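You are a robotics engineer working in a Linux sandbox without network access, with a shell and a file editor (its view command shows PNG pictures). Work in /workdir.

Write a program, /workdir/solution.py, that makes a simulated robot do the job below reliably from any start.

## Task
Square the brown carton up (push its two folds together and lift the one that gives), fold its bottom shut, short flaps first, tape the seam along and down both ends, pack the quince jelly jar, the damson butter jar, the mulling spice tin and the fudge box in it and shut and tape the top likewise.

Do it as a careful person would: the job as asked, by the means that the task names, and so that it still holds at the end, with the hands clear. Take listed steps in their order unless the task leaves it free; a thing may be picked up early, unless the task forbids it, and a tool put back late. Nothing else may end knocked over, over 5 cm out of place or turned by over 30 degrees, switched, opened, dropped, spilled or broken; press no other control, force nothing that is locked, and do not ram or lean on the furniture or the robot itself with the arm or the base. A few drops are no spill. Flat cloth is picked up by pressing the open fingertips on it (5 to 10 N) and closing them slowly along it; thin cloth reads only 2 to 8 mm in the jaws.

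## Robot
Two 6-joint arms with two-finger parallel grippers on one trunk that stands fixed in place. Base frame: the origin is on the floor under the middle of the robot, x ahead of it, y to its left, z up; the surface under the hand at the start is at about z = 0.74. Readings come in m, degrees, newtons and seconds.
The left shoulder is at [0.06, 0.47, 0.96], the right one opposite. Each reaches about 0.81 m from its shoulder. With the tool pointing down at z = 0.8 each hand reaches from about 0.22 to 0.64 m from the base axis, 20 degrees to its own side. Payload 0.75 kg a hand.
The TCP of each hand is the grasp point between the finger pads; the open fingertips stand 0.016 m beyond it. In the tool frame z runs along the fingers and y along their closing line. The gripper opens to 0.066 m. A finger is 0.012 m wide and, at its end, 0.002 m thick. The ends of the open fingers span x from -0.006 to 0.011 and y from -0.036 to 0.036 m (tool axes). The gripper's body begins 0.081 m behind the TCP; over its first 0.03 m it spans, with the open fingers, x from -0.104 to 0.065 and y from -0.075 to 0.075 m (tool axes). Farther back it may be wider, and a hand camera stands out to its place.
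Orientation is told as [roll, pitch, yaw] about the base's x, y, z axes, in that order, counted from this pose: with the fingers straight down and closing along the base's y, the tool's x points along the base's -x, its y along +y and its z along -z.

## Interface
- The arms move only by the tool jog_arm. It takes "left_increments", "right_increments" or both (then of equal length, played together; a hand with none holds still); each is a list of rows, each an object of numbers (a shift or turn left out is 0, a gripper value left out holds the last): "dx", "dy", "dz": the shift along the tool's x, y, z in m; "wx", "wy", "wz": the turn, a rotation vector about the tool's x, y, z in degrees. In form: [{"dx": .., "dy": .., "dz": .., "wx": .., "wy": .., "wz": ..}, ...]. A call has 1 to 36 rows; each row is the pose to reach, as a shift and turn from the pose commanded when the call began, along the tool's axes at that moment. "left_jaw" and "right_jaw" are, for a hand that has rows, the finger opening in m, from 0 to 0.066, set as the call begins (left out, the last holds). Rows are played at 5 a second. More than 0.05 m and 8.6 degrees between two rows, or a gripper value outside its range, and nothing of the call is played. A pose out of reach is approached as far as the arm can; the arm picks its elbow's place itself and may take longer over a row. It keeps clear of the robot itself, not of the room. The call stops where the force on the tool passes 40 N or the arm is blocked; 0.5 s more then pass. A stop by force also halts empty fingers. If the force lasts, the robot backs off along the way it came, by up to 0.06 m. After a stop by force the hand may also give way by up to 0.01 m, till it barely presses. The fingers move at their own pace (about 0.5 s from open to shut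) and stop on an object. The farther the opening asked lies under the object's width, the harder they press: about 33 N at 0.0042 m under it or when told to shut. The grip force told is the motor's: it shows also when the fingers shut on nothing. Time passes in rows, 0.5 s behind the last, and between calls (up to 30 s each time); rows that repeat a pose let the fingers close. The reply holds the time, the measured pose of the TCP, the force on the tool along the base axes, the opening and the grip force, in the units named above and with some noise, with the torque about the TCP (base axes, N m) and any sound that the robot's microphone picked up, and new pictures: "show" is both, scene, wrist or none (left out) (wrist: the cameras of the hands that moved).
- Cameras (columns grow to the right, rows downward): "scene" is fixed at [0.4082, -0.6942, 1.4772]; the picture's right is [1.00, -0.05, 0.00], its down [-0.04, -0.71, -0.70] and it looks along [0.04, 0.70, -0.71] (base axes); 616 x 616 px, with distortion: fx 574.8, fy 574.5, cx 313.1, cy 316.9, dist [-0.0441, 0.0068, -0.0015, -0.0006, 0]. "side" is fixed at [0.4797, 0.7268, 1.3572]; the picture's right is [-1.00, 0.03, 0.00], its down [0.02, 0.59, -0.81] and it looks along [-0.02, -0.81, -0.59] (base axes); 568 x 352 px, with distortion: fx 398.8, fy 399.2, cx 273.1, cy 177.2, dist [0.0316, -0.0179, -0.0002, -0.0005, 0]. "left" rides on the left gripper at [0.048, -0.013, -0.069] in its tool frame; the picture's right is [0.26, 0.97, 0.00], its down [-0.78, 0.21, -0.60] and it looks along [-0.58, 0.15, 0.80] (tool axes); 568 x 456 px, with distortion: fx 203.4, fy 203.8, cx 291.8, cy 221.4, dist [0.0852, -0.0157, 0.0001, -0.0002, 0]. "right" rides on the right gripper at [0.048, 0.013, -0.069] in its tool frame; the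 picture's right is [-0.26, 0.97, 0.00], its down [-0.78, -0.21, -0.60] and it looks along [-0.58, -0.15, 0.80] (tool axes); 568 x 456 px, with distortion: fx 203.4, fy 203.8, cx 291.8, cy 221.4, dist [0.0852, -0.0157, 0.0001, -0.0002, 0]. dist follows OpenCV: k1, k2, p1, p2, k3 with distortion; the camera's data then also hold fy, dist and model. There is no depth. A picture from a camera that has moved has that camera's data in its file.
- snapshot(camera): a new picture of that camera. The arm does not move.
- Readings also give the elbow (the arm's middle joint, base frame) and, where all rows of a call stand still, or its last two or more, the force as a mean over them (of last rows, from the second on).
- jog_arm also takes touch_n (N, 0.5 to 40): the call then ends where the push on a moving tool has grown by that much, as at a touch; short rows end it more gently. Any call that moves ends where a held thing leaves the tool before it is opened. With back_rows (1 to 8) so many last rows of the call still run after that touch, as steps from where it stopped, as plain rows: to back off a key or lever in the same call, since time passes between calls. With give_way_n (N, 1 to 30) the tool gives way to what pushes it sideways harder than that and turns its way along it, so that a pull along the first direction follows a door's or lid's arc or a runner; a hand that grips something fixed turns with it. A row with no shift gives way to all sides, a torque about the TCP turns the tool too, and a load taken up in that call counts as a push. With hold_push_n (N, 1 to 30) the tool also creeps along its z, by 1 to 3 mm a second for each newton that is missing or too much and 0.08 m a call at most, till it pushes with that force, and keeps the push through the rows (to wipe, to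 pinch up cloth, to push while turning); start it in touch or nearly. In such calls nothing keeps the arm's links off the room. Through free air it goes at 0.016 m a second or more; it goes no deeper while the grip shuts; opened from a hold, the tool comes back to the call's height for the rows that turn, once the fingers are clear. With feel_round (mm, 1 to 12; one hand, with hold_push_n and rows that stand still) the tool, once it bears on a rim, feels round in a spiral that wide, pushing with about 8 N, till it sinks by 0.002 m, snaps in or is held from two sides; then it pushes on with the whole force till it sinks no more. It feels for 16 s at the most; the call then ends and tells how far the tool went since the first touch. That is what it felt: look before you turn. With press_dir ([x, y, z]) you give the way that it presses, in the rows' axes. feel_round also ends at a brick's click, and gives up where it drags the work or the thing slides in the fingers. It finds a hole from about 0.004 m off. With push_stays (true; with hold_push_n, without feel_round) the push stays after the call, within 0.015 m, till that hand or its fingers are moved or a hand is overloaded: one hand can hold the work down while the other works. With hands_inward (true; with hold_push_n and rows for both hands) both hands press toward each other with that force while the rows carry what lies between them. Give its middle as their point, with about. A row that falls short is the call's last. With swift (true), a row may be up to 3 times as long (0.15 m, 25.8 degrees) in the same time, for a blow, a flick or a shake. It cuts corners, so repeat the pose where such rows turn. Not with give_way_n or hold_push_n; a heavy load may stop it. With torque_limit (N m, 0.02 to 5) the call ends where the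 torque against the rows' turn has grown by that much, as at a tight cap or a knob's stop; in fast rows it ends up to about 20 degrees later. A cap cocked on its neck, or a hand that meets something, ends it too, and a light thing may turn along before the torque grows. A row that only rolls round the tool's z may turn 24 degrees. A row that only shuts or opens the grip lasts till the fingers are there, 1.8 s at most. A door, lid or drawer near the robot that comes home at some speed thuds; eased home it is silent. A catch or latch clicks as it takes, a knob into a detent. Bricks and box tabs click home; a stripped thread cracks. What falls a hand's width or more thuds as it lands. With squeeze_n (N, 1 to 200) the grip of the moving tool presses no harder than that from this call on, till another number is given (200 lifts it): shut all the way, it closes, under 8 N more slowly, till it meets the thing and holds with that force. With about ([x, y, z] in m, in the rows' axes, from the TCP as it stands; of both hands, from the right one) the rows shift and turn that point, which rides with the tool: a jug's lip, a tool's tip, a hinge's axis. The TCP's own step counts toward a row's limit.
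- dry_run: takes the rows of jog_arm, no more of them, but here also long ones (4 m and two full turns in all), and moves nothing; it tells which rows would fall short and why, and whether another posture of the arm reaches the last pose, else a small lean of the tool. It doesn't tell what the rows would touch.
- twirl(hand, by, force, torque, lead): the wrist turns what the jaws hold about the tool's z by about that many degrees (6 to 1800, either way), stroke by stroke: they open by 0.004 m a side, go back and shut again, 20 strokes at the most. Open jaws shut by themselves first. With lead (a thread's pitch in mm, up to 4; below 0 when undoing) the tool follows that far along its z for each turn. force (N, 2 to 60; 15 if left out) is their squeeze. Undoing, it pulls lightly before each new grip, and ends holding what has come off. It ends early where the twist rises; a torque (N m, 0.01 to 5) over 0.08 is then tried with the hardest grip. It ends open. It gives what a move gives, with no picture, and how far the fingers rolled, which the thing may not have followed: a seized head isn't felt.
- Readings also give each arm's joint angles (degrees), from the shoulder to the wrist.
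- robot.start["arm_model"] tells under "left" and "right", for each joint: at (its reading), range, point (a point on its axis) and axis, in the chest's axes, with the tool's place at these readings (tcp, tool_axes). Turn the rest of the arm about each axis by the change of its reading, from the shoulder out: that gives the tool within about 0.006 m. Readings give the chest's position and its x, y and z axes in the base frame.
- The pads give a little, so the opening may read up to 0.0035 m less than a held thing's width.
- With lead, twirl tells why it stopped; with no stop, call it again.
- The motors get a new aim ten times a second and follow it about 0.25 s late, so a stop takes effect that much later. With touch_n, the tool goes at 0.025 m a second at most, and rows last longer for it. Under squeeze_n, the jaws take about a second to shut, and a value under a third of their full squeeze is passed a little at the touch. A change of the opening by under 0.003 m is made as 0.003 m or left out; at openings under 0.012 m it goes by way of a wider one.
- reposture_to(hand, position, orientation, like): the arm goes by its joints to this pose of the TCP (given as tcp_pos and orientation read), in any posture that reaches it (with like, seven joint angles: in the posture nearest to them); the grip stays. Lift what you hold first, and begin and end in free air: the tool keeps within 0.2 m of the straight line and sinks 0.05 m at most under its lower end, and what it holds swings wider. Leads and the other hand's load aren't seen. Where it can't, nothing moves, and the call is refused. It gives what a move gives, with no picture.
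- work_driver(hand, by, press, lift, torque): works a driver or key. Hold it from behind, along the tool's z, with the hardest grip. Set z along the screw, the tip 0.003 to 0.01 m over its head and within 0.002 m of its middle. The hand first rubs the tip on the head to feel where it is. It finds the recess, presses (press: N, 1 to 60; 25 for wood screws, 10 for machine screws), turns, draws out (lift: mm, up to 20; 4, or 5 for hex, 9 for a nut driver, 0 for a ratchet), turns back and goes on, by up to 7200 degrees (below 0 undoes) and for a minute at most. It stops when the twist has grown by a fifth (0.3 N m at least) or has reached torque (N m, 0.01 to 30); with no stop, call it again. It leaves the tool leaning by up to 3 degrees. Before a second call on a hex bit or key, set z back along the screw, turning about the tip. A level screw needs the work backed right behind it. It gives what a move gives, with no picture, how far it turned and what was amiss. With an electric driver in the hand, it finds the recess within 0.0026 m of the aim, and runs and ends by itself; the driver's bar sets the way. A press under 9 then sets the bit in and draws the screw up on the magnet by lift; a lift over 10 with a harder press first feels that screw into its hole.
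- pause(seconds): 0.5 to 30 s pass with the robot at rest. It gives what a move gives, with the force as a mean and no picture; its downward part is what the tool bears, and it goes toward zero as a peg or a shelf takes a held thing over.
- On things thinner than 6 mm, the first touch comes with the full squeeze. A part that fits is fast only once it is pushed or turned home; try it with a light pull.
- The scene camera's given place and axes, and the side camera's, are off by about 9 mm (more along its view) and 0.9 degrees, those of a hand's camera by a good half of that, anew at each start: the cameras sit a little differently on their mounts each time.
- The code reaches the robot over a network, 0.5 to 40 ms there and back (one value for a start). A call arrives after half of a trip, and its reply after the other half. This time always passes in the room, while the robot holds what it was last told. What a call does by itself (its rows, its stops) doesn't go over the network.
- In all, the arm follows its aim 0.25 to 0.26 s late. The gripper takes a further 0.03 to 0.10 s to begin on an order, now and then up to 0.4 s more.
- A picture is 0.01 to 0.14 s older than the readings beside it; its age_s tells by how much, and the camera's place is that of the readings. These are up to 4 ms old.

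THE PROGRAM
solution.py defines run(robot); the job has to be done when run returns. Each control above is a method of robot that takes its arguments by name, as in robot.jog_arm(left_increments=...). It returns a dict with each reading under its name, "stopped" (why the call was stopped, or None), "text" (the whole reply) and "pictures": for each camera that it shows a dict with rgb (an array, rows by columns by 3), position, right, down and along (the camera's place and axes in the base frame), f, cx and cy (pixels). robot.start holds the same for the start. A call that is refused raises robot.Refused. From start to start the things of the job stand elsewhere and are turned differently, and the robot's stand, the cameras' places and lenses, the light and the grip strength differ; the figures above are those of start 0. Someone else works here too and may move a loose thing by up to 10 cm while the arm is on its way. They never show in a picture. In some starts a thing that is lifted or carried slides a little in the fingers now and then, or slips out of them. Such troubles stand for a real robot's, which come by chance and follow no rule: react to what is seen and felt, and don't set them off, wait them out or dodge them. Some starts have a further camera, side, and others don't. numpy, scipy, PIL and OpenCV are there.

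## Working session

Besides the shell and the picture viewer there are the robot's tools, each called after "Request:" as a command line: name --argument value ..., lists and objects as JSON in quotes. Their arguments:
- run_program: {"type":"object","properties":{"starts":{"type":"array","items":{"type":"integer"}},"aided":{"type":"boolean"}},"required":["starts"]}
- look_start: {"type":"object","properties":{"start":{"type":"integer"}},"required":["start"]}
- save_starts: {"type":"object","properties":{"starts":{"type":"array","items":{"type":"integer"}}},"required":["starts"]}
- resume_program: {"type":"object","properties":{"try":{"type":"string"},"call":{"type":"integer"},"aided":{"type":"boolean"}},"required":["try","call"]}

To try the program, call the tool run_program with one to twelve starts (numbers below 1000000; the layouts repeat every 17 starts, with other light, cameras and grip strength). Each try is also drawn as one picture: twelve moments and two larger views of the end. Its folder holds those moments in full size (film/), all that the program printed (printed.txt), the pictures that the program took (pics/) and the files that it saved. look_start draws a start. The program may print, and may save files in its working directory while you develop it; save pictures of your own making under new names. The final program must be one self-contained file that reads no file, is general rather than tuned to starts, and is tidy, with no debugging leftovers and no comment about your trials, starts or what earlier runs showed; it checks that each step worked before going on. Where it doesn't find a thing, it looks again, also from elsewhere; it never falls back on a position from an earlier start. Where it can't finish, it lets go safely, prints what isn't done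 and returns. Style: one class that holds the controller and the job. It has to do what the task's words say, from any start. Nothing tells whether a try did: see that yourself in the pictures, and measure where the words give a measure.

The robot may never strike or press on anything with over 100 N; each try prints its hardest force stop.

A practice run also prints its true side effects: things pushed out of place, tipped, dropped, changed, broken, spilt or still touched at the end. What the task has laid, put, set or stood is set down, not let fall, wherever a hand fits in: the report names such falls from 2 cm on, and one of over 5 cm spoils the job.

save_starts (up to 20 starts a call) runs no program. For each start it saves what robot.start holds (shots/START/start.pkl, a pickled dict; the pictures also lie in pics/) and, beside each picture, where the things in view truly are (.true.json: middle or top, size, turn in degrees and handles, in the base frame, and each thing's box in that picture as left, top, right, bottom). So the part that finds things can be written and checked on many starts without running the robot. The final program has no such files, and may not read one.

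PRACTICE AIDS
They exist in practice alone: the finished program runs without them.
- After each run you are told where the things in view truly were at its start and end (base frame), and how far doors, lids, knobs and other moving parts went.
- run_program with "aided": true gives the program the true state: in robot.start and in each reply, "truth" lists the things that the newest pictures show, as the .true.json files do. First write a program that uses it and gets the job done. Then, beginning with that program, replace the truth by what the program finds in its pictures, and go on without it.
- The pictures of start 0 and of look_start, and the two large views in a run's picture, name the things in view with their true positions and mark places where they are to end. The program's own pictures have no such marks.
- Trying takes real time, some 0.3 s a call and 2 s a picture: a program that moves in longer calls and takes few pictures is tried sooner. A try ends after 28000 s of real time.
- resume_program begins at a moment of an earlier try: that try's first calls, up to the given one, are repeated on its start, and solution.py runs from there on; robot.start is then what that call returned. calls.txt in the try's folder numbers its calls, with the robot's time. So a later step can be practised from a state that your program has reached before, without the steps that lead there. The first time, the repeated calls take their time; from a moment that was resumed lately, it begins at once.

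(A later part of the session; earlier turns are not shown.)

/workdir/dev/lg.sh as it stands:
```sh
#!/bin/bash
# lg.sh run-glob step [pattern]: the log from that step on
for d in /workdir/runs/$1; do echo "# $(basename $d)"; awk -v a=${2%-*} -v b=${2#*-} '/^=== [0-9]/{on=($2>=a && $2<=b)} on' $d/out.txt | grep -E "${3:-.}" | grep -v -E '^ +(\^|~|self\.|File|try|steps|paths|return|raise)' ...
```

```bash
cd /workdir/dev; W=220 ./lg.sh "083_start467" 1-3 | head -110; ls /workdir/runs/083_start461/pics | tail -8
```

```text
# 083_start467
=== 1 square the carton up call=13 W=40
[14] centre_carton:1065 C(420,-140,742) y-90 t0 th2 |r e=[0 -1 1] F=[-10 -6 1] w=66
[15] centre_carton:1066 C(420,-140,742) y-90 t0 th2 |r e=[1 0 2] F=[3 1 5] w=66
[16] centre_carton:1067 C(420,-140,742) y-90 t0 th2 |r e=[1 0 1] F=[3 1 5] w=66
[17] centre_carton:1067 C(420,-140,742) y-90 t0 th2 |r e=[0 0 1] F=[3 1 5] w=66
[18] centre_carton:1067 C(420,-140,742) y-90 t0 th2 |r e=[1 0 2] F=[2 0 7] w=66
[19] centre_carton:1067 C(420,-140,742) y-90 t0 th2 |r e=[1 1 5] F=[-2 -2 12] w=66
[20] centre_carton:1067 C(421,-139,742) y-90 t0 th2 |r e=[2 1 9] F=[-7 -7 20] w=66
[21] centre_carton:1069 C(423,-158,742) y-89 t0 th2 |r e=[5 10 13] F=[9 10 6] w=66
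[22] centre_carton:1070 C(421,-163,742) y-89 t0 th2 |r e=[0 0 -2] F=[2 2 -6] w=66
 see#3 ag[68 160 30 108] 0.6s [422 -162] A1 sk-88 ERR[1 1 0 0]
[27] push_folds:1104 C(421,-163,742) y-89 t0 th2 |l e=[0 2 2] F=[-10 13 3] w=0 |r e=[-1 0 0] F=[0 -1 5] w=0
 see#4 ag[111 151 47 17] 0.5s [422 -162] A1 sk-88 ERR[1 1 0 0]
[32] push_folds:1106 C(421,-163,742) y-89 t0 th2 |l e=[-1 1 2] F=[-4 4 5] w=0 |r e=[0 0 1] F=[1 0 4] w=0
[33] push_folds:1107 C(421,-163,742) y-89 t0 th2 |l e=[-1 2 0] F=[-10 12 7] w=0 |r e=[-1 0 1] F=[-2 1 5] w=0
[34] push_folds:1107 C(421,-163,742) y-89 t0 th2 |l e=[-1 0 1] F=[-8 11 7] w=0 |r e=[-1 0 0] F=[-4 1 6] w=0
[35] push_folds:1107 C(421,-163,742) y-89 t0 th2 |l e=[0 0 1] F=[-10 12 7] w=0 |r e=[1 -1 1] F=[-1 1 4] w=0
[36] push_folds:1107 C(421,-163,742) y-89 t0 th2 |l e=[0 0 2] F=[-10 12 7] w=0 |r e=[0 -1 1] F=[-4 1 6] w=0
[37] push_folds:1107 C(421,-163,742) y-89 t0 th2 |l e=[0 -1 3] F=[-10 13 9] w=0 |r e=[-1 -1 2] F=[-13 1 12] w=0
[38] push_folds:1107 C(421,-163,742) y-89 t0 th2 |l e=[1 -2 7] F=[-8 11 10] w=0 |r e=[0 -1 6] F=[-16 0 25] w=0
[39] push_folds:1112 C(421,-163,742) y-89 t0 th2 |l e=[0 0 -1] F=[3 -4 -8] w=0 |r e=[-1 0 0] F=[5 -1 -7] w=0
[40] push_folds:1113 C(420,-167,742) y-88 t0 th2 |l e=[0 1 1] F=[-11 14 6] w=0 |r e=[1 -1 0] F=[10 -3 -8] w=0
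[41] push_folds:1117 C(420,-167,742) y-88 t0 th2 |r e=[1 -2 0] F=[10 -3 -9] w=0
[42] push_folds:1117 C(420,-167,742) y-88 t0 th2 |r e=[3 -7 -1] F=[10 -9 -7] w=0
[43] push_folds:1117 C(421,-166,742) y-88 t0 th2 |r e=[4 -12 0] F=[10 -14 -7] w=0
[44] push_folds:1117 C(421,-165,742) y-88 t0 th2 |r e=[5 -17 -1] F=[10 -19 -7] w=0
[45] push_folds:1117 C(423,-164,742) y-88 t0 th2 |r e=[7 -22 -1] F=[10 -23 -7] w=0
[46] push_folds:1117 C(424,-162,742) y-88 t0 th2 |r e=[8 -26 0] F=[11 -28 -7] w=0
[47] push_folds:1130 C(425,-162,742) y-88 t0 th31 |r e=[5 -12 1] F=[-1 -10 -4] w=0
[48] raise_walls:1169 C(422,-162,743) y-87 t1 th70 |l e=[0 7 -13] F=[-2 5 -10] w=0 |r e=[2 -4 3] F=[-10 -7 0] w=0
[49] raise_walls:1169 C(422,-200,757) y-85 t8 th92 |l e=[0 4 -9] F=[12 -15 -12] w=0 |r e=[4 -4 7] F=[-8 -10 6] w=0
[50] raise_walls:1169 C(424,-203,742) y-85 t0 th118 |l e=[0 1 -6] F=[11 -13 -12] w=0 |r e=[0 4 9] F=[7 8 6] w=0
[51] raise_walls:1174 C(425,-204,742) y-85 t0 th124 |l e=[-1 1 -5] F=[11 -14 -11] w=0 |r e=[1 3 9] F=[7 6 5] w=0
[52] raise_walls:1174 C(426,-204,742) y-85 t0 th127 |l e=[-1 0 -5] F=[10 -12 -10] w=0 |r e=[2 1 10] F=[1 2 7] w=0
[53] raise_walls:1180 C(423,-220,742) y-86 t0 th67 |l e=[1 0 1] F=[-9 11 6] w=0 |r e=[0 1 -1] F=[11 2 -4] w=0
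[54] square_up:1086 C(423,-220,742) y-86 t0 th66 |l e=[-1 -1 -5] F=[6 -7 -8] w=0 |r e=[1 -1 -2] F=[2 0 -8] w=0
[55] square_up:1087 C(423,-220,742) y-86 t0 th66 |l e=[0 0 -5] F=[1 -2 -7] w=0 |r e=[0 0 -1] F=[9 -1 5] w=0
 see#5 ag[32 105 83 62] 3.8s [424 -218] A4 sk-24 ERR[1 2 0 -1]
=== 2 stand it bottom up call=59 W=120
[60] lift_tube:1189 C(423,-220,742) y-86 t0 th66 |r e=[0 0 0] F=[3 10 1] w=66
 see#6 ag[61 104 84 35] 3.9s [423 -218] A4 sk-25 ERR[0 2 0 -1]
[65] lift_tube:1191 C(423,-220,742) y-86 t0 th66 |r e=[-1 1 -1] F=[-5 -6 3] w=66
[66] lift_tube:1193 C(427,-219,742) y-85 t0 th66 |r e=[0 2 0] F=[-4 -4 8] w=66
[67] lift_tube:1194 C(420,-223,750) y-84 t4 th68 |r e=[1 1 0] F=[-2 -2 7] w=3
[68] lift_tube:1195 C(416,-230,833) y-84 t5 th69 |r e=[0 0 -2] F=[-1 0 -12] w=2
[69] stand_up:1215(348,-97,912) A-22 t89 sk20 F0 L1 N0 R1 |l e=[-1 0 0] F=[3 13 -4] w=0 |r e=[0 0 5] F=[3 4 4] w=2
[70] stand_up:1219(349,-96,878) A-22 t88 sk20 F0 L1 N0 R1 |r e=[0 1 5] F=[4 5 5] w=3
[71] stand_up:1220(348,-96,873) A-22 t88 sk20 F0 L1 N0 R1 |r e=[-1 0 4] F=[2 1 4] w=3
[72] stand_up:1220(347,-96,868) A-22 t90 sk21 F0 L1 N0 R1 |r e=[-1 0 2] F=[2 2 5] w=3
[73] stand_up:1220(346,-96,867) A-22 t90 sk23 F0 L1 N0 R1 |r e=[-1 0 4] F=[6 9 11] w=3
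[74] stand_up:1220(347,-94,866) A-22 t90 sk23 F0 L2 N0 R1 |r e=[0 2 8] F=[11 13 17] w=3
[75] stand_up:1221(347,-94,866) A-22 t90 sk22 F0 L2 N0 R1 |r e=[0 0 4] F=[14 18 5] w=3
 see#7 ag[109 72 42 8] 0.6s [346 -94] A-22 sk23 fl[0 1 0 1] ERR[-1 -1 0 1][0 -1 0 -1]
[80] shear_square:1237(352,-98,866) A-21 t90 sk18 F0 L2 N1 R1 |l e=[-3 0 0] F=[-2 15 2] w=0
[81] shear_square:1239(385,-114,866) A-21 t90 sk-9 F0 L2 N2 R1 |l e=[-6 -1 1] F=[-6 20 0] w=0
[82] shear_square:1240(385,-114,866) A-21 t90 sk-9 F0 L2 N2 R1 |l e=[0 -1 -3] F=[1 -22 -4] w=0
[83] shear_square:1241(385,-114,866) A-21 t90 sk-9 F0 L2 N2 R1 |l e=[0 -1 -3] F=[0 -18 -1] w=40
 see#8 ag[91 104 46 24] 0.5s [384 -115] A-21 sk-10 fl[0 0 2 0] ERR[-1 0 0 -1][0 -2 0 -1]
[88] stand_up:1226(371,-108,866) A-19 t90 sk8 F0 L1 N2 R1 |r e=[-1 0 4] F=[11 14 2] w=50
[89] stand_up:1228(371,-108,866) A-19 t90 sk8 F0 L1 N2 R1 |r e=[1 0 -2] F=[13 13 5] w=50
=== 3 fold the bottom shut call=89 W=197
 see#9 ag[103 105 45 81] 0.6s [370 -108] A-19 sk8 fl[0 0 3 0] ERR[-1 0 0 0][0 -1 1 -1]
[94] short:1285(371,-108,866) A-19 t90 sk8 F0 L1 N2 R1 |l e=[-1 0 -3] F=[-1 -17 0] w=40 |r e=[-1 1 1] F=[-9 -7 -1] w=66
 see#10 ag[91 99 39 3] 0.5s [370 -108] A-19 sk9 fl[0 0 7 0] ERR[-1 0 0 1][0 -1 5 -1]
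[99] short:1288(338,-123,866) A-6 t90 sk15 F46 L-13 N2 R1 |l e=[-4 -1 0] F=[-5 13 3] w=40 |r e=[20 -7 36] F=[23 7 22] w=64
[100] short:1290(337,-132,866) A-2 t90 sk19 F49 L-20 N61 R-33 |l e=[-22 -16 43] F=[-15 -5 28] w=40
[101] short:1291(346,-133,866) A-3 t90 sk18 F25 L-20 N62 R-30 |r e=[1 -2 9] F=[-16 -13 -7] w=66
 see#11 ag[69 53 -1 20] 1.0s [346 -133] A-3 sk18 fl[25 0 102 0] ERR[-1 0 0 0][1 20 40 30]
[106] short:1296(347,-133,866) A-3 t90 sk18 F28 L-20 N62 R-30 |r e=[2 -1 -2] F=[14 12 2] w=66
[108] short:1300(351,-136,866) A-4 t90 sk13 F63 L-24 N64 R-25 |l e=[-10 -13 41] F=[-9 -5 19] w=40
[108] short:1300(351,-136,866) A-4 t90 sk13 F63 L-24 N64 R-25 |r e=[0 0 0] F=[-6 -10 -1] w=66
 RETRY the right arm was blocked
[109] free_right_fingers:1306(352,-142,867) A-9 t90 sk10 F32 L-22 N68 R-20 |r e=[-2 4 3] F=[1 2 -5] w=20
[110] leave:1267(354,-143,866) A-12 t90 sk11 F32 L-13 N37 R-14 |l e=[0 1 9] F=[0 -3 -6] w=40 |r e=[-2 4 3] F=[0 0 -7] w=20
 see#12 ag[130 115 39 51] 0.8s [352 -143] A-12 sk10 fl[32 -14 38 -14] ERR[-2 0 0 0][0 -1 1 0]
[117] short:1285(354,-143,866) A-12 t90 sk11 F32 L-13 N37 R-14 |l e=[0 0 2] F=[2 10 1] w=40 |r e=[0 1 0] F=[1 2 6] w=66
 see#13 ag[124 100 55 5] 0.6s [352 -144] A-12 sk10 fl[32 -14 38 -14] ERR[-1 -1 0 0][0 -1 1 1]
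[122] short:1288(347,-128,866) A-20 t90 sk3 F108 L-13 N37 R-14 |l e=[0 0 1] F=[-2 17 1] w=40 |r e=[2 -1 3] F=[13 10 3] w=66
[123] short:1290(351,-130,866) A-19 t90 sk2 F106 L-13 N91 R-15 |l e=[0 -6 18] F=[3 -26 14] w=40
[124] short:1291(351,-130,866) A-19 t90 sk2 F60 L-13 N91 R-16 |r e=[-1 0 -2] F=[0 1 -7] w=66
 see#14 ag[101 75 8 24] 0.7s [350 -130] A-19 sk3 fl[58 -15 90 -16] ERR[-1 -1 0 0][-2 -2 -1 0]
[129] short:1296(351,-130,866) A-19 t90 sk2 F60 L-13 N91 R-16 |r e=[1 0 -2] F=[13 12 3] w=66
[130] short:1300(350,-135,867) A-20 t90 sk2 F105 L-13 N96 R-14 |r e=[4 2 4] F=[8 6 5] w=66
[131] short:1301(344,-132,866) A-21 t90 sk2 F106 L-13 N92 R-11 |l e=[1 -1 -4] F=[-1 -22 -2] w=40
[132] meet_left_flap:1343(344,-133,866) A-21 t90 sk2 F106 L-13 N93 R-11 |l e=[-1 -1 -4] F=[-2 -14 -6] w=50
 see#15 ag[93 82 21 17] 0.7s [343 -133] A-21 sk2 fl[104 -13 91 -11] ERR[-1 0 0 0][-3 0 -2 0]
[137] meet_left_flap:1345(344,-133,866) A-21 t90 sk2 F106 L-13 N93 R-11 |l e=[-1 -2 0] F=[-2 10 3] w=50
[138] meet_left_flap:1346(344,-134,866) A-21 t90 sk2 F106 L-12 N93 R-11 |l e=[0 -2 1] F=[-1 12 4] w=2
[139] left_flap:1329(344,-134,866) A-21 t90 sk2 F107 L37 N93 R-11 |l e=[2 2 5] F=[-1 18 8] w=2
[140] left_flap:1329(344,-134,866) A-20 t90 sk3 F107 L69 N93 R-11 |l e=[2 1 6] F=[1 16 7] w=2
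[141] free_right_fingers:1306(344,-135,866) A-21 t90 sk2 F89 L69 N87 R-11 |r e=[1 0 1] F=[1 1 2] w=20
[142] right_flap:1354(344,-135,866) A-21 t90 sk2 F89 L69 N87 R-11 |r e=[0 0 -3] F=[0 1 -7] w=20
[143] right_flap:1355(344,-136,866) A-21 t90 sk2 F89 L69 N87 R-11 |r e=[0 0 0] F=[0 1 5] w=66
 see#16 ag[62 93 3 41] 0.7s [342 -135] A-21 sk2 fl[85 70 82 -11] ERR[-2 1 0 0][-4 1 -6 -1]
[148] right_flap:1359(346,-134,866) A-20 t90 sk3 F90 L70 N90 R90 |r e=[3 3 11] F=[1 1 13] w=66
[149] right_flap:1360(346,-134,866) A-20 t90 sk3 F90 L70 N90 R90 |r e=[5 4 21] F=[-5 -1 22] w=30
[150] hold_seam:1372(345,-136,866) A-20 t90 sk2 F90 L51 N90 R90 |l e=[1 1 -3] F=[0 -18 -7] w=15
[151] hold_seam:1373(345,-136,866) A-20 t90 sk2 F90 L40 N90 R90 |l e=[0 -1 -5] F=[-1 -17 -4] w=14
[152] hold_seam:1376(345,-136,866) A-20 t90 sk2 F90 L40 N90 R90 |l e=[-1 0 -4] F=[-1 -2 -7] w=66
 see#17 ag[43 73 26 6] 0.6s [345 -134] A-21 sk2 fl[90 42 88 91] ERR[0 2 -1 0][0 3 -2 0]
[157] hold_seam:1381(344,-139,866) A-20 t90 sk3 F90 L90 N90 R90 |l e=[6 -8 45] F=[3 -18 24] w=66
[158] hold_seam:1383(344,-136,866) A-20 t90 sk3 F90 L90 N90 R88 |r e=[0 0 -3] F=[1 2 -8] w=30
[159] hold_seam:1384(344,-136,866) A-20 t90 sk3 F90 L90 N90 R88 |r e=[1 0 -3] F=[3 0 -6] w=30
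 see#18 ag[86 64 5 42] 0.5s [343 -135] A-20 sk2 fl[90 90 90 88] ERR[-1 1 0 -1][0 0 0 0]
582_left.json
582_left.png
583_right.json
583_right.png
584_left.json
584_left.png
585_right.json
585_right.png
```

```bash
cd /workdir/dev; cat ends.py; python3 ends.py "083_start46[0-5]" near,top
```

```text
"ends.py runs which: views of the carton's ends from a final run's own pictures (virtual pinhole aimed at the carton)"
import sys,glob,json,re,numpy as np,cv2
from PIL import Image
def view(png,target,size=300,span=.34):
    c=json.load(open(png[:-4]+'.json')); im=np.array(Image.open(png).convert('RGB'))
    p=np.array(c['position']); R=np.array([c['right'],c['down'],c['along']])
    d=target-p; dist=np.linalg.norm(d); z=d/dist; x=np.cross(z,[0,0,1]); x/=np.linalg.norm(x); y=np.cross(z,x)
    u,v=np.meshgrid(np.linspace(-.5,.5,size)*span,np.linspace(-.4,.4,int(size*.8))*span)
    pts=(d+u[...,None]*x+v[...,None]*y)@R.T
    K=np.array([[c['f'],0,c['cx']],[0,c['fy'],c['cy']],[0,0,1]])
    px=cv2.projectPoints(pts.reshape(-1,3),np.zeros(3),np.zeros(3),K,np.array(c['dist'],float))[0].reshape(*u.shape,2).astype(np.float32)
    px[pts[...,2]<0.02]=-9
    o=cv2.remap(im,px[...,0],px[...,1],cv2.INTER_CUBIC); return np.uint8(255*(o/255.)**.6)
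tiles=[]
for d in sorted(sum([glob.glob('/workdir/runs/'+p) for p in sys.argv[1].split(',')],[])):
    pics={n:sorted(glob.glob(f'{d}/pics/*_{n}.png')) for n in ('left','right','scene','side')}
    pos=lambda f:np.array(json.load(open(f[:-4]+'.json'))['position'])
    for w in sys.argv[2].split(','):
        T=np.array([.39,-.145,.79])
        if w=='near': f=pics['left'][-1]
        elif w=='far': f=pics['right'][-2]
        elif w=='scene': f=pics['scene'][-1]
        elif w=='top': f=pics['right'][-1]
        o=view(f,T); cv2.putText(o,f"{d[-3:]} {w} {f.split('/')[-1][:-4]}",(3,14),0,.45,(0,0,255),1); tiles.append(o)
n=min(4,len(tiles))
while len(tiles)%n: tiles.append(np.zeros_like(tiles[0]))
Image.fromarray(np.vstack([np.hstack(tiles[i:i+n]) for i in range(0,len(tiles),n)])).save('/tmp/m.png')
```

View /tmp/m.png

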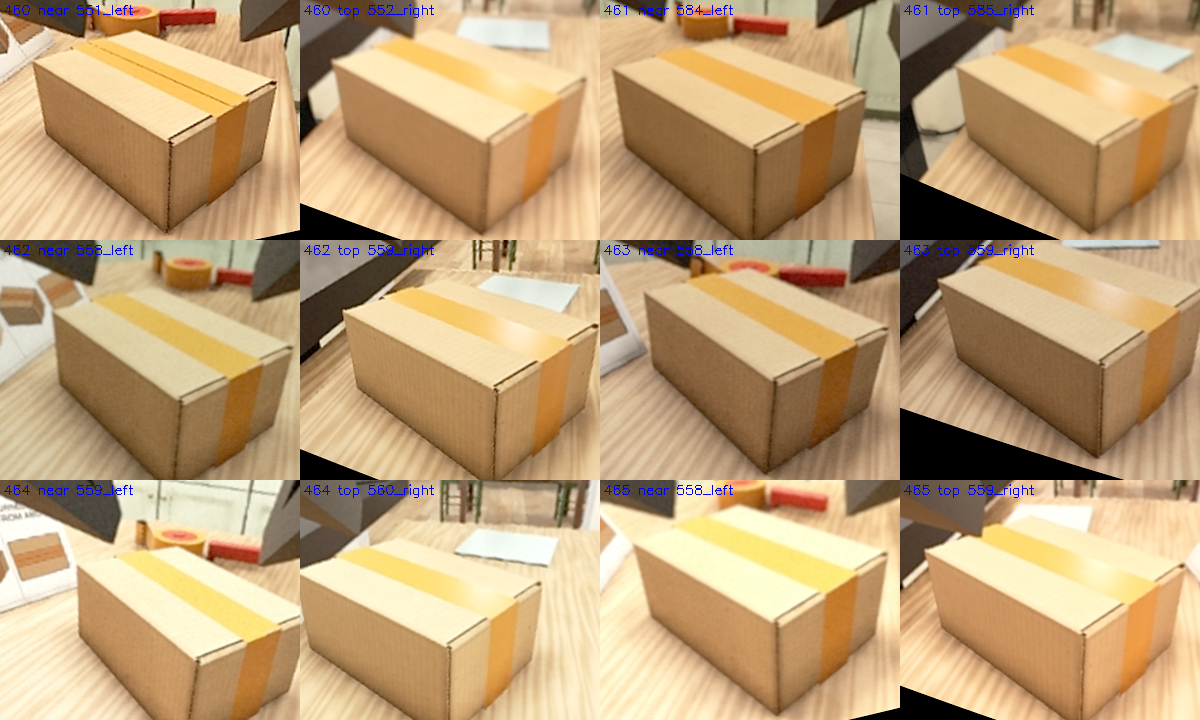

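```bash
cd /workdir/runs; for r in 07[5-9]_start* 08[0-3]_start*; do f=$r/out.txt; [ -f $f ] || continue; a=$(grep -E "raise_walls" $f | grep -oE "th[0-9]+" | tr -d th | sort -n | tail -1); b=$(awk '/^=== 2/{on=1} /^=== 3/{on=0} on' $f | grep -E "stand_up|shear_square" | grep -oE " sk-?[0-9]+" | uniq | tr -d '\n' | sed 's/ sk/ /g'); c=$(awk '/^=== 3/{on=1} /^=== 4/{on=0} on' $f | grep -E "short" | head -3 | grep -oE " sk-?[0-9]+ F-?[0-9]+ L-?[0-9]+" | tr -d '\n'); d=$(awk '/^=== 3/{on=1} /^=== 4/{on=0} on' $f | grep -c RETRY); echo "$r th$a |$b |$c | retry $d"; done
```

```text
075_start402 th | | | retry 0
076_start401 th135 | 12 13 15 -12 -5 -2 | sk-2 F-0 L1 sk3 F108 L-2 sk3 F103 L-2 | retry 0
076_start402 th135 | 14 15 -11 6 | sk6 F-0 L1 sk3 F107 L-2 sk2 F102 L-2 | retry 0
076_start405 th135 | 12 13 15 14 15 -11 -1 | sk-1 F-0 L1 sk2 F106 L-2 sk2 F101 L-1 | retry 0
076_start410 th135 | 13 14 -11 -2 | sk-2 F-0 L2 sk3 F106 L-0 sk2 F102 L-0 | retry 0
076_start412 th135 | 14 13 14 -11 5 | sk5 F-0 L1 sk2 F108 L-2 sk2 F103 L-1 | retry 0
076_start413 th135 | 12 13 14 -9 -1 | sk-1 F-0 L1 sk2 F106 L-2 sk3 F102 L-2 | retry 0
076_start414 th135 | 12 13 14 -10 -6 -2 | sk-2 F-0 L1 sk2 F109 L-2 sk3 F103 L-1 | retry 0
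076_start415 th135 | 12 15 -9 -10 -1 | sk-1 F-0 L2 sk2 F108 L-1 sk3 F102 L-1 | retry 0
076_start416 th135 | 12 13 14 -11 -2 | sk-2 F-0 L1 sk3 F110 L-2 sk3 F104 L-1 | retry 0
076_start417 th135 | 13 12 14 13 -11 -2 | sk-2 F-0 L1 sk3 F110 L-2 sk2 F103 L-1 | retry 0
076_start418 th135 | 13 12 13 14 -11 -2 | sk-2 F-0 L2 sk3 F107 L-2 sk3 F102 L-1 | retry 0
076_start419 th135 | 16 15 16 -11 3 | sk3 F-0 L2 sk2 F110 L-2 sk3 F105 L-1 | retry 0
077_start401 th135 | 13 12 13 14 15 -12 -5 -3 | sk-3 F-0 L2 sk3 F110 L1 sk3 F105 L1 | retry 0
077_start410 th135 | 13 14 15 -11 -12 -3 | sk-3 F-0 L1 sk2 F106 L-2 sk2 F102 L-2 | retry 0
077_start412 th135 | 13 15 -10 -2 | sk-2 F-0 L2 sk3 F108 L-2 sk3 F103 L-2 | retry 0
077_start415 th135 | 13 14 13 -9 -3 | sk-3 F-0 L1 sk3 F106 L-2 sk2 F102 L-1 | retry 0
077_start420 th135 | 14 13 14 16 -12 1 4 6 | sk6 F-0 L1 sk2 F109 L-2 sk3 F103 L-1 | retry 1
077_start421 th135 | 12 14 -11 -5 -3 | sk-3 F-0 L2 sk3 F111 L-0 sk2 F104 L-0 | retry 0
077_start422 th135 | 12 11 12 11 -10 -2 | sk-2 F-0 L0 sk2 F106 L-2 sk2 F101 L-1 | retry 1
077_start423 th135 | 12 14 -10 -5 -1 | sk-1 F-0 L2 sk3 F106 L-2 sk2 F103 L-2 | retry 0
077_start424 th135 | 12 13 -11 1 | sk1 F-0 L1 sk2 F112 L1 sk3 F105 L1 | retry 0
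077_start425 th135 | 12 13 -10 -1 | sk-1 F-0 L2 sk2 F105 L-2 sk2 F101 L-2 | retry 0
077_start426 th135 | 12 13 14 -12 -7 -2 | sk-2 F-0 L1 sk3 F109 L-2 sk3 F104 L-1 | retry 0
077_start427 th135 | 12 13 -10 -3 | sk-3 F-0 L1 sk3 F108 L-0 sk3 F103 L-0 | retry 0
078_start410 th | | | retry 0
079_start430 th135 | 12 13 15 14 15 -8 -9 -1 | sk-1 F-0 L1 sk2 F110 L-1 sk2 F103 L-1 | retry 0
079_start431 th135 | 12 13 14 15 -11 -2 | sk-2 F-0 L1 sk2 F108 L-2 sk2 F102 L-1 | retry 0
079_start432 th135 | 12 14 -11 -9 -8 1 | sk1 F-0 L1 sk2 F109 L-2 sk3 F103 L-2 | retry 0
079_start433 th135 | 13 -10 -2 | sk-2 F-0 L1 sk3 F111 L-2 sk3 F105 L-2 | retry 0
079_start434 th135 | 12 -12 -7 -4 | sk-4 F-0 L2 sk3 F108 L2 sk2 F102 L1 | retry 0
079_start435 th135 | 12 13 -11 -5 -3 | sk-3 F-0 L1 sk3 F108 L1 sk2 F104 L1 | retry 0
079_start436 th135 | 15 17 16 -11 -5 6 | sk6 F-0 L1 sk2 F107 L-2 sk3 F102 L-1 | retry 0
079_start437 th135 | 12 11 12 13 12 -11 -4 | sk-4 F-0 L2 sk3 F106 L-1 sk3 F101 L-1 | retry 0
079_start438 th135 | 12 13 14 -10 -4 -3 | sk-3 F-0 L1 sk2 F111 L-2 sk3 F105 L-1 | retry 0
079_start439 th135 | 13 14 -10 -1 | sk-1 F-0 L1 sk3 F106 L-2 sk3 F102 L-2 | retry 0
079_start440 th135 | 12 13 14 16 15 -11 -3 | sk-3 F-0 L1 sk3 F110 L-1 sk2 F104 L-1 | retry 0
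079_start441 th135 | 11 12 13 12 -9 -3 | sk-3 F-0 L1 sk2 F108 L-2 sk3 F102 L-1 | retry 0
080_start431 th | | | retry 0
082_start450 th135 | 12 14 15 -10 3 | sk3 F-0 L1 sk2 F108 L-2 sk3 F103 L-2 | retry 0
082_start451 th135 | 13 12 -10 1 2 | sk2 F-0 L1 sk2 F111 L-2 sk2 F105 L-2 | retry 0
082_start452 th135 | 12 13 -13 -5 -4 | sk-4 F-0 L2 sk3 F109 L1 sk2 F104 L1 | retry 0
082_start453 th135 | 14 -10 -2 1 6 | sk6 F-0 L0 sk2 F106 L-2 sk3 F102 L-2 | retry 0
082_start454 th135 | 12 13 -13 2 3 | sk3 F-0 L1 sk3 F106 L-2 sk2 F102 L-1 | retry 0
082_start455 th135 | 12 13 -10 -2 | sk-2 F-0 L2 sk2 F110 L-2 sk2 F104 L-1 | retry 3
082_start456 th135 | 13 15 -8 2 | sk2 F-0 L1 sk2 F109 L-1 sk3 F104 L-1 | retry 0
082_start457 th135 | 13 14 15 17 16 -11 -2 | sk-2 F-0 L2 sk2 F110 L-2 sk2 F103 L-2 | retry 0
083_start460 th135 | 12 11 12 13 14 13 -10 -4 -3 | sk-3 F-0 L2 sk2 F109 L-1 sk2 F104 L-1 | retry 0
083_start461 th135 | 11 12 13 -11 -2 | sk-2 F-0 L1 sk2 F110 L-2 sk3 F104 L-2 | retry 0
083_start462 th135 | 12 15 14 -9 4 | sk4 F-0 L1 sk2 F105 L-2 sk2 F101 L-2 | retry 0
083_start463 th135 | 13 12 13 14 -10 -1 | sk-1 F-0 L1 sk3 F107 L0 sk2 F102 L0 | retry 0
083_start464 th135 | 13 -10 -1 | sk-1 F-0 L0 sk2 F108 L-1 sk2 F102 L-1 | retry 0
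083_start465 th135 | 12 13 -12 -11 -2 | sk-2 F-0 L2 sk2 F108 L-2 sk2 F103 L-1 | retry 0
083_start466 th135 | 14 16 -10 -9 -0 | sk-0 F-0 L1 sk3 F109 L-2 sk3 F104 L-2 | retry 0
083_start467 th127 | 20 21 23 22 18 -9 8 | sk8 F-0 L1 sk15 F46 L-13 sk19 F49 L-20 | retry 1
083_start468 th135 | 12 -12 6 5 6 | sk6 F-0 L1 sk2 F109 L-2 sk3 F103 L-1 | retry 0
083_start469 th135 | 12 13 -11 -5 5 | sk5 F-0 L1 sk3 F106 L-2 sk2 F102 L-1 | retry 0
083_start470 th135 | 15 16 15 -11 6 7 | sk7 F-0 L1 sk3 F106 L-2 sk3 F101 L-1 | retry 0
083_start471 th135 | 12 11 14 13 -11 -3 | sk-3 F-0 L1 sk3 F108 L0 sk2 F102 L0 | retry 0
```

```bash
cd /workdir/runs; for r in 079_start* 08[23]_start*; do f=$r/out.txt; echo "$r $(grep -E "raise_walls:117" $f | sed -E 's/.* th([0-9]+).*\|r e=\[ *(-?[0-9]+) +(-?[0-9]+) +(-?[0-9]+)\].*/\1:\3,\4/' | tr '\n' ' ')"; done
```

```text
079_start430 
079_start431 
079_start432 
079_start433 
079_start434 
079_start435 
079_start436 
079_start437 
079_start438 
079_start439 
079_start440 
079_start441 
082_start450 124:3,10 128:2,10 135:1,5 135:-1,11 
082_start451 123:4,12 128:5,11 135:1,5 135:0,12 
082_start452 121:4,9 129:3,4 134:1,2 135:-1,7 135:-1,14 
082_start453 125:1,4 130:0,4 133:-1,5 135:-2,9 
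082_start454 121:2,6 125:0,7 130:3,5 135:2,5 135:0,11 
082_start455 123:3,9 131:2,3 135:-2,2 135:-3,9 
082_start456 128:0,1 132:-2,2 135:-3,4 135:-5,9 
082_start457 126:2,5 129:0,6 133:-1,6 135:-2,10 
083_start460 124:3,5 129:3,5 133:2,4 135:0,7 135:-1,14 
083_start461 128:1,2 132:-1,3 135:-2,5 135:-3,10 
083_start462 122:3,7 126:2,8 132:3,4 135:1,5 135:0,12 
083_start463 126:3,6 130:2,5 134:0,5 135:-2,10 
083_start464 125:4,8 129:2,8 135:1,6 135:-2,11 
083_start465 126:2,6 130:0,6 135:-1,5 135:-3,10 
083_start466 129:-1,1 133:-3,2 135:-5,5 
083_start467 124:3,9 127:1,10 
083_start468 125:3,7 129:2,7 135:1,4 135:-1,10 
083_start469 120:2,7 127:3,4 132:1,2 135:-1,3 135:-3,11 
083_start470 124:0,5 130:0,3 132:-1,5 135:-3,8 
083_start471 123:3,10 129:4,8 134:0,1 135:-1,5 135:-2,12 
```

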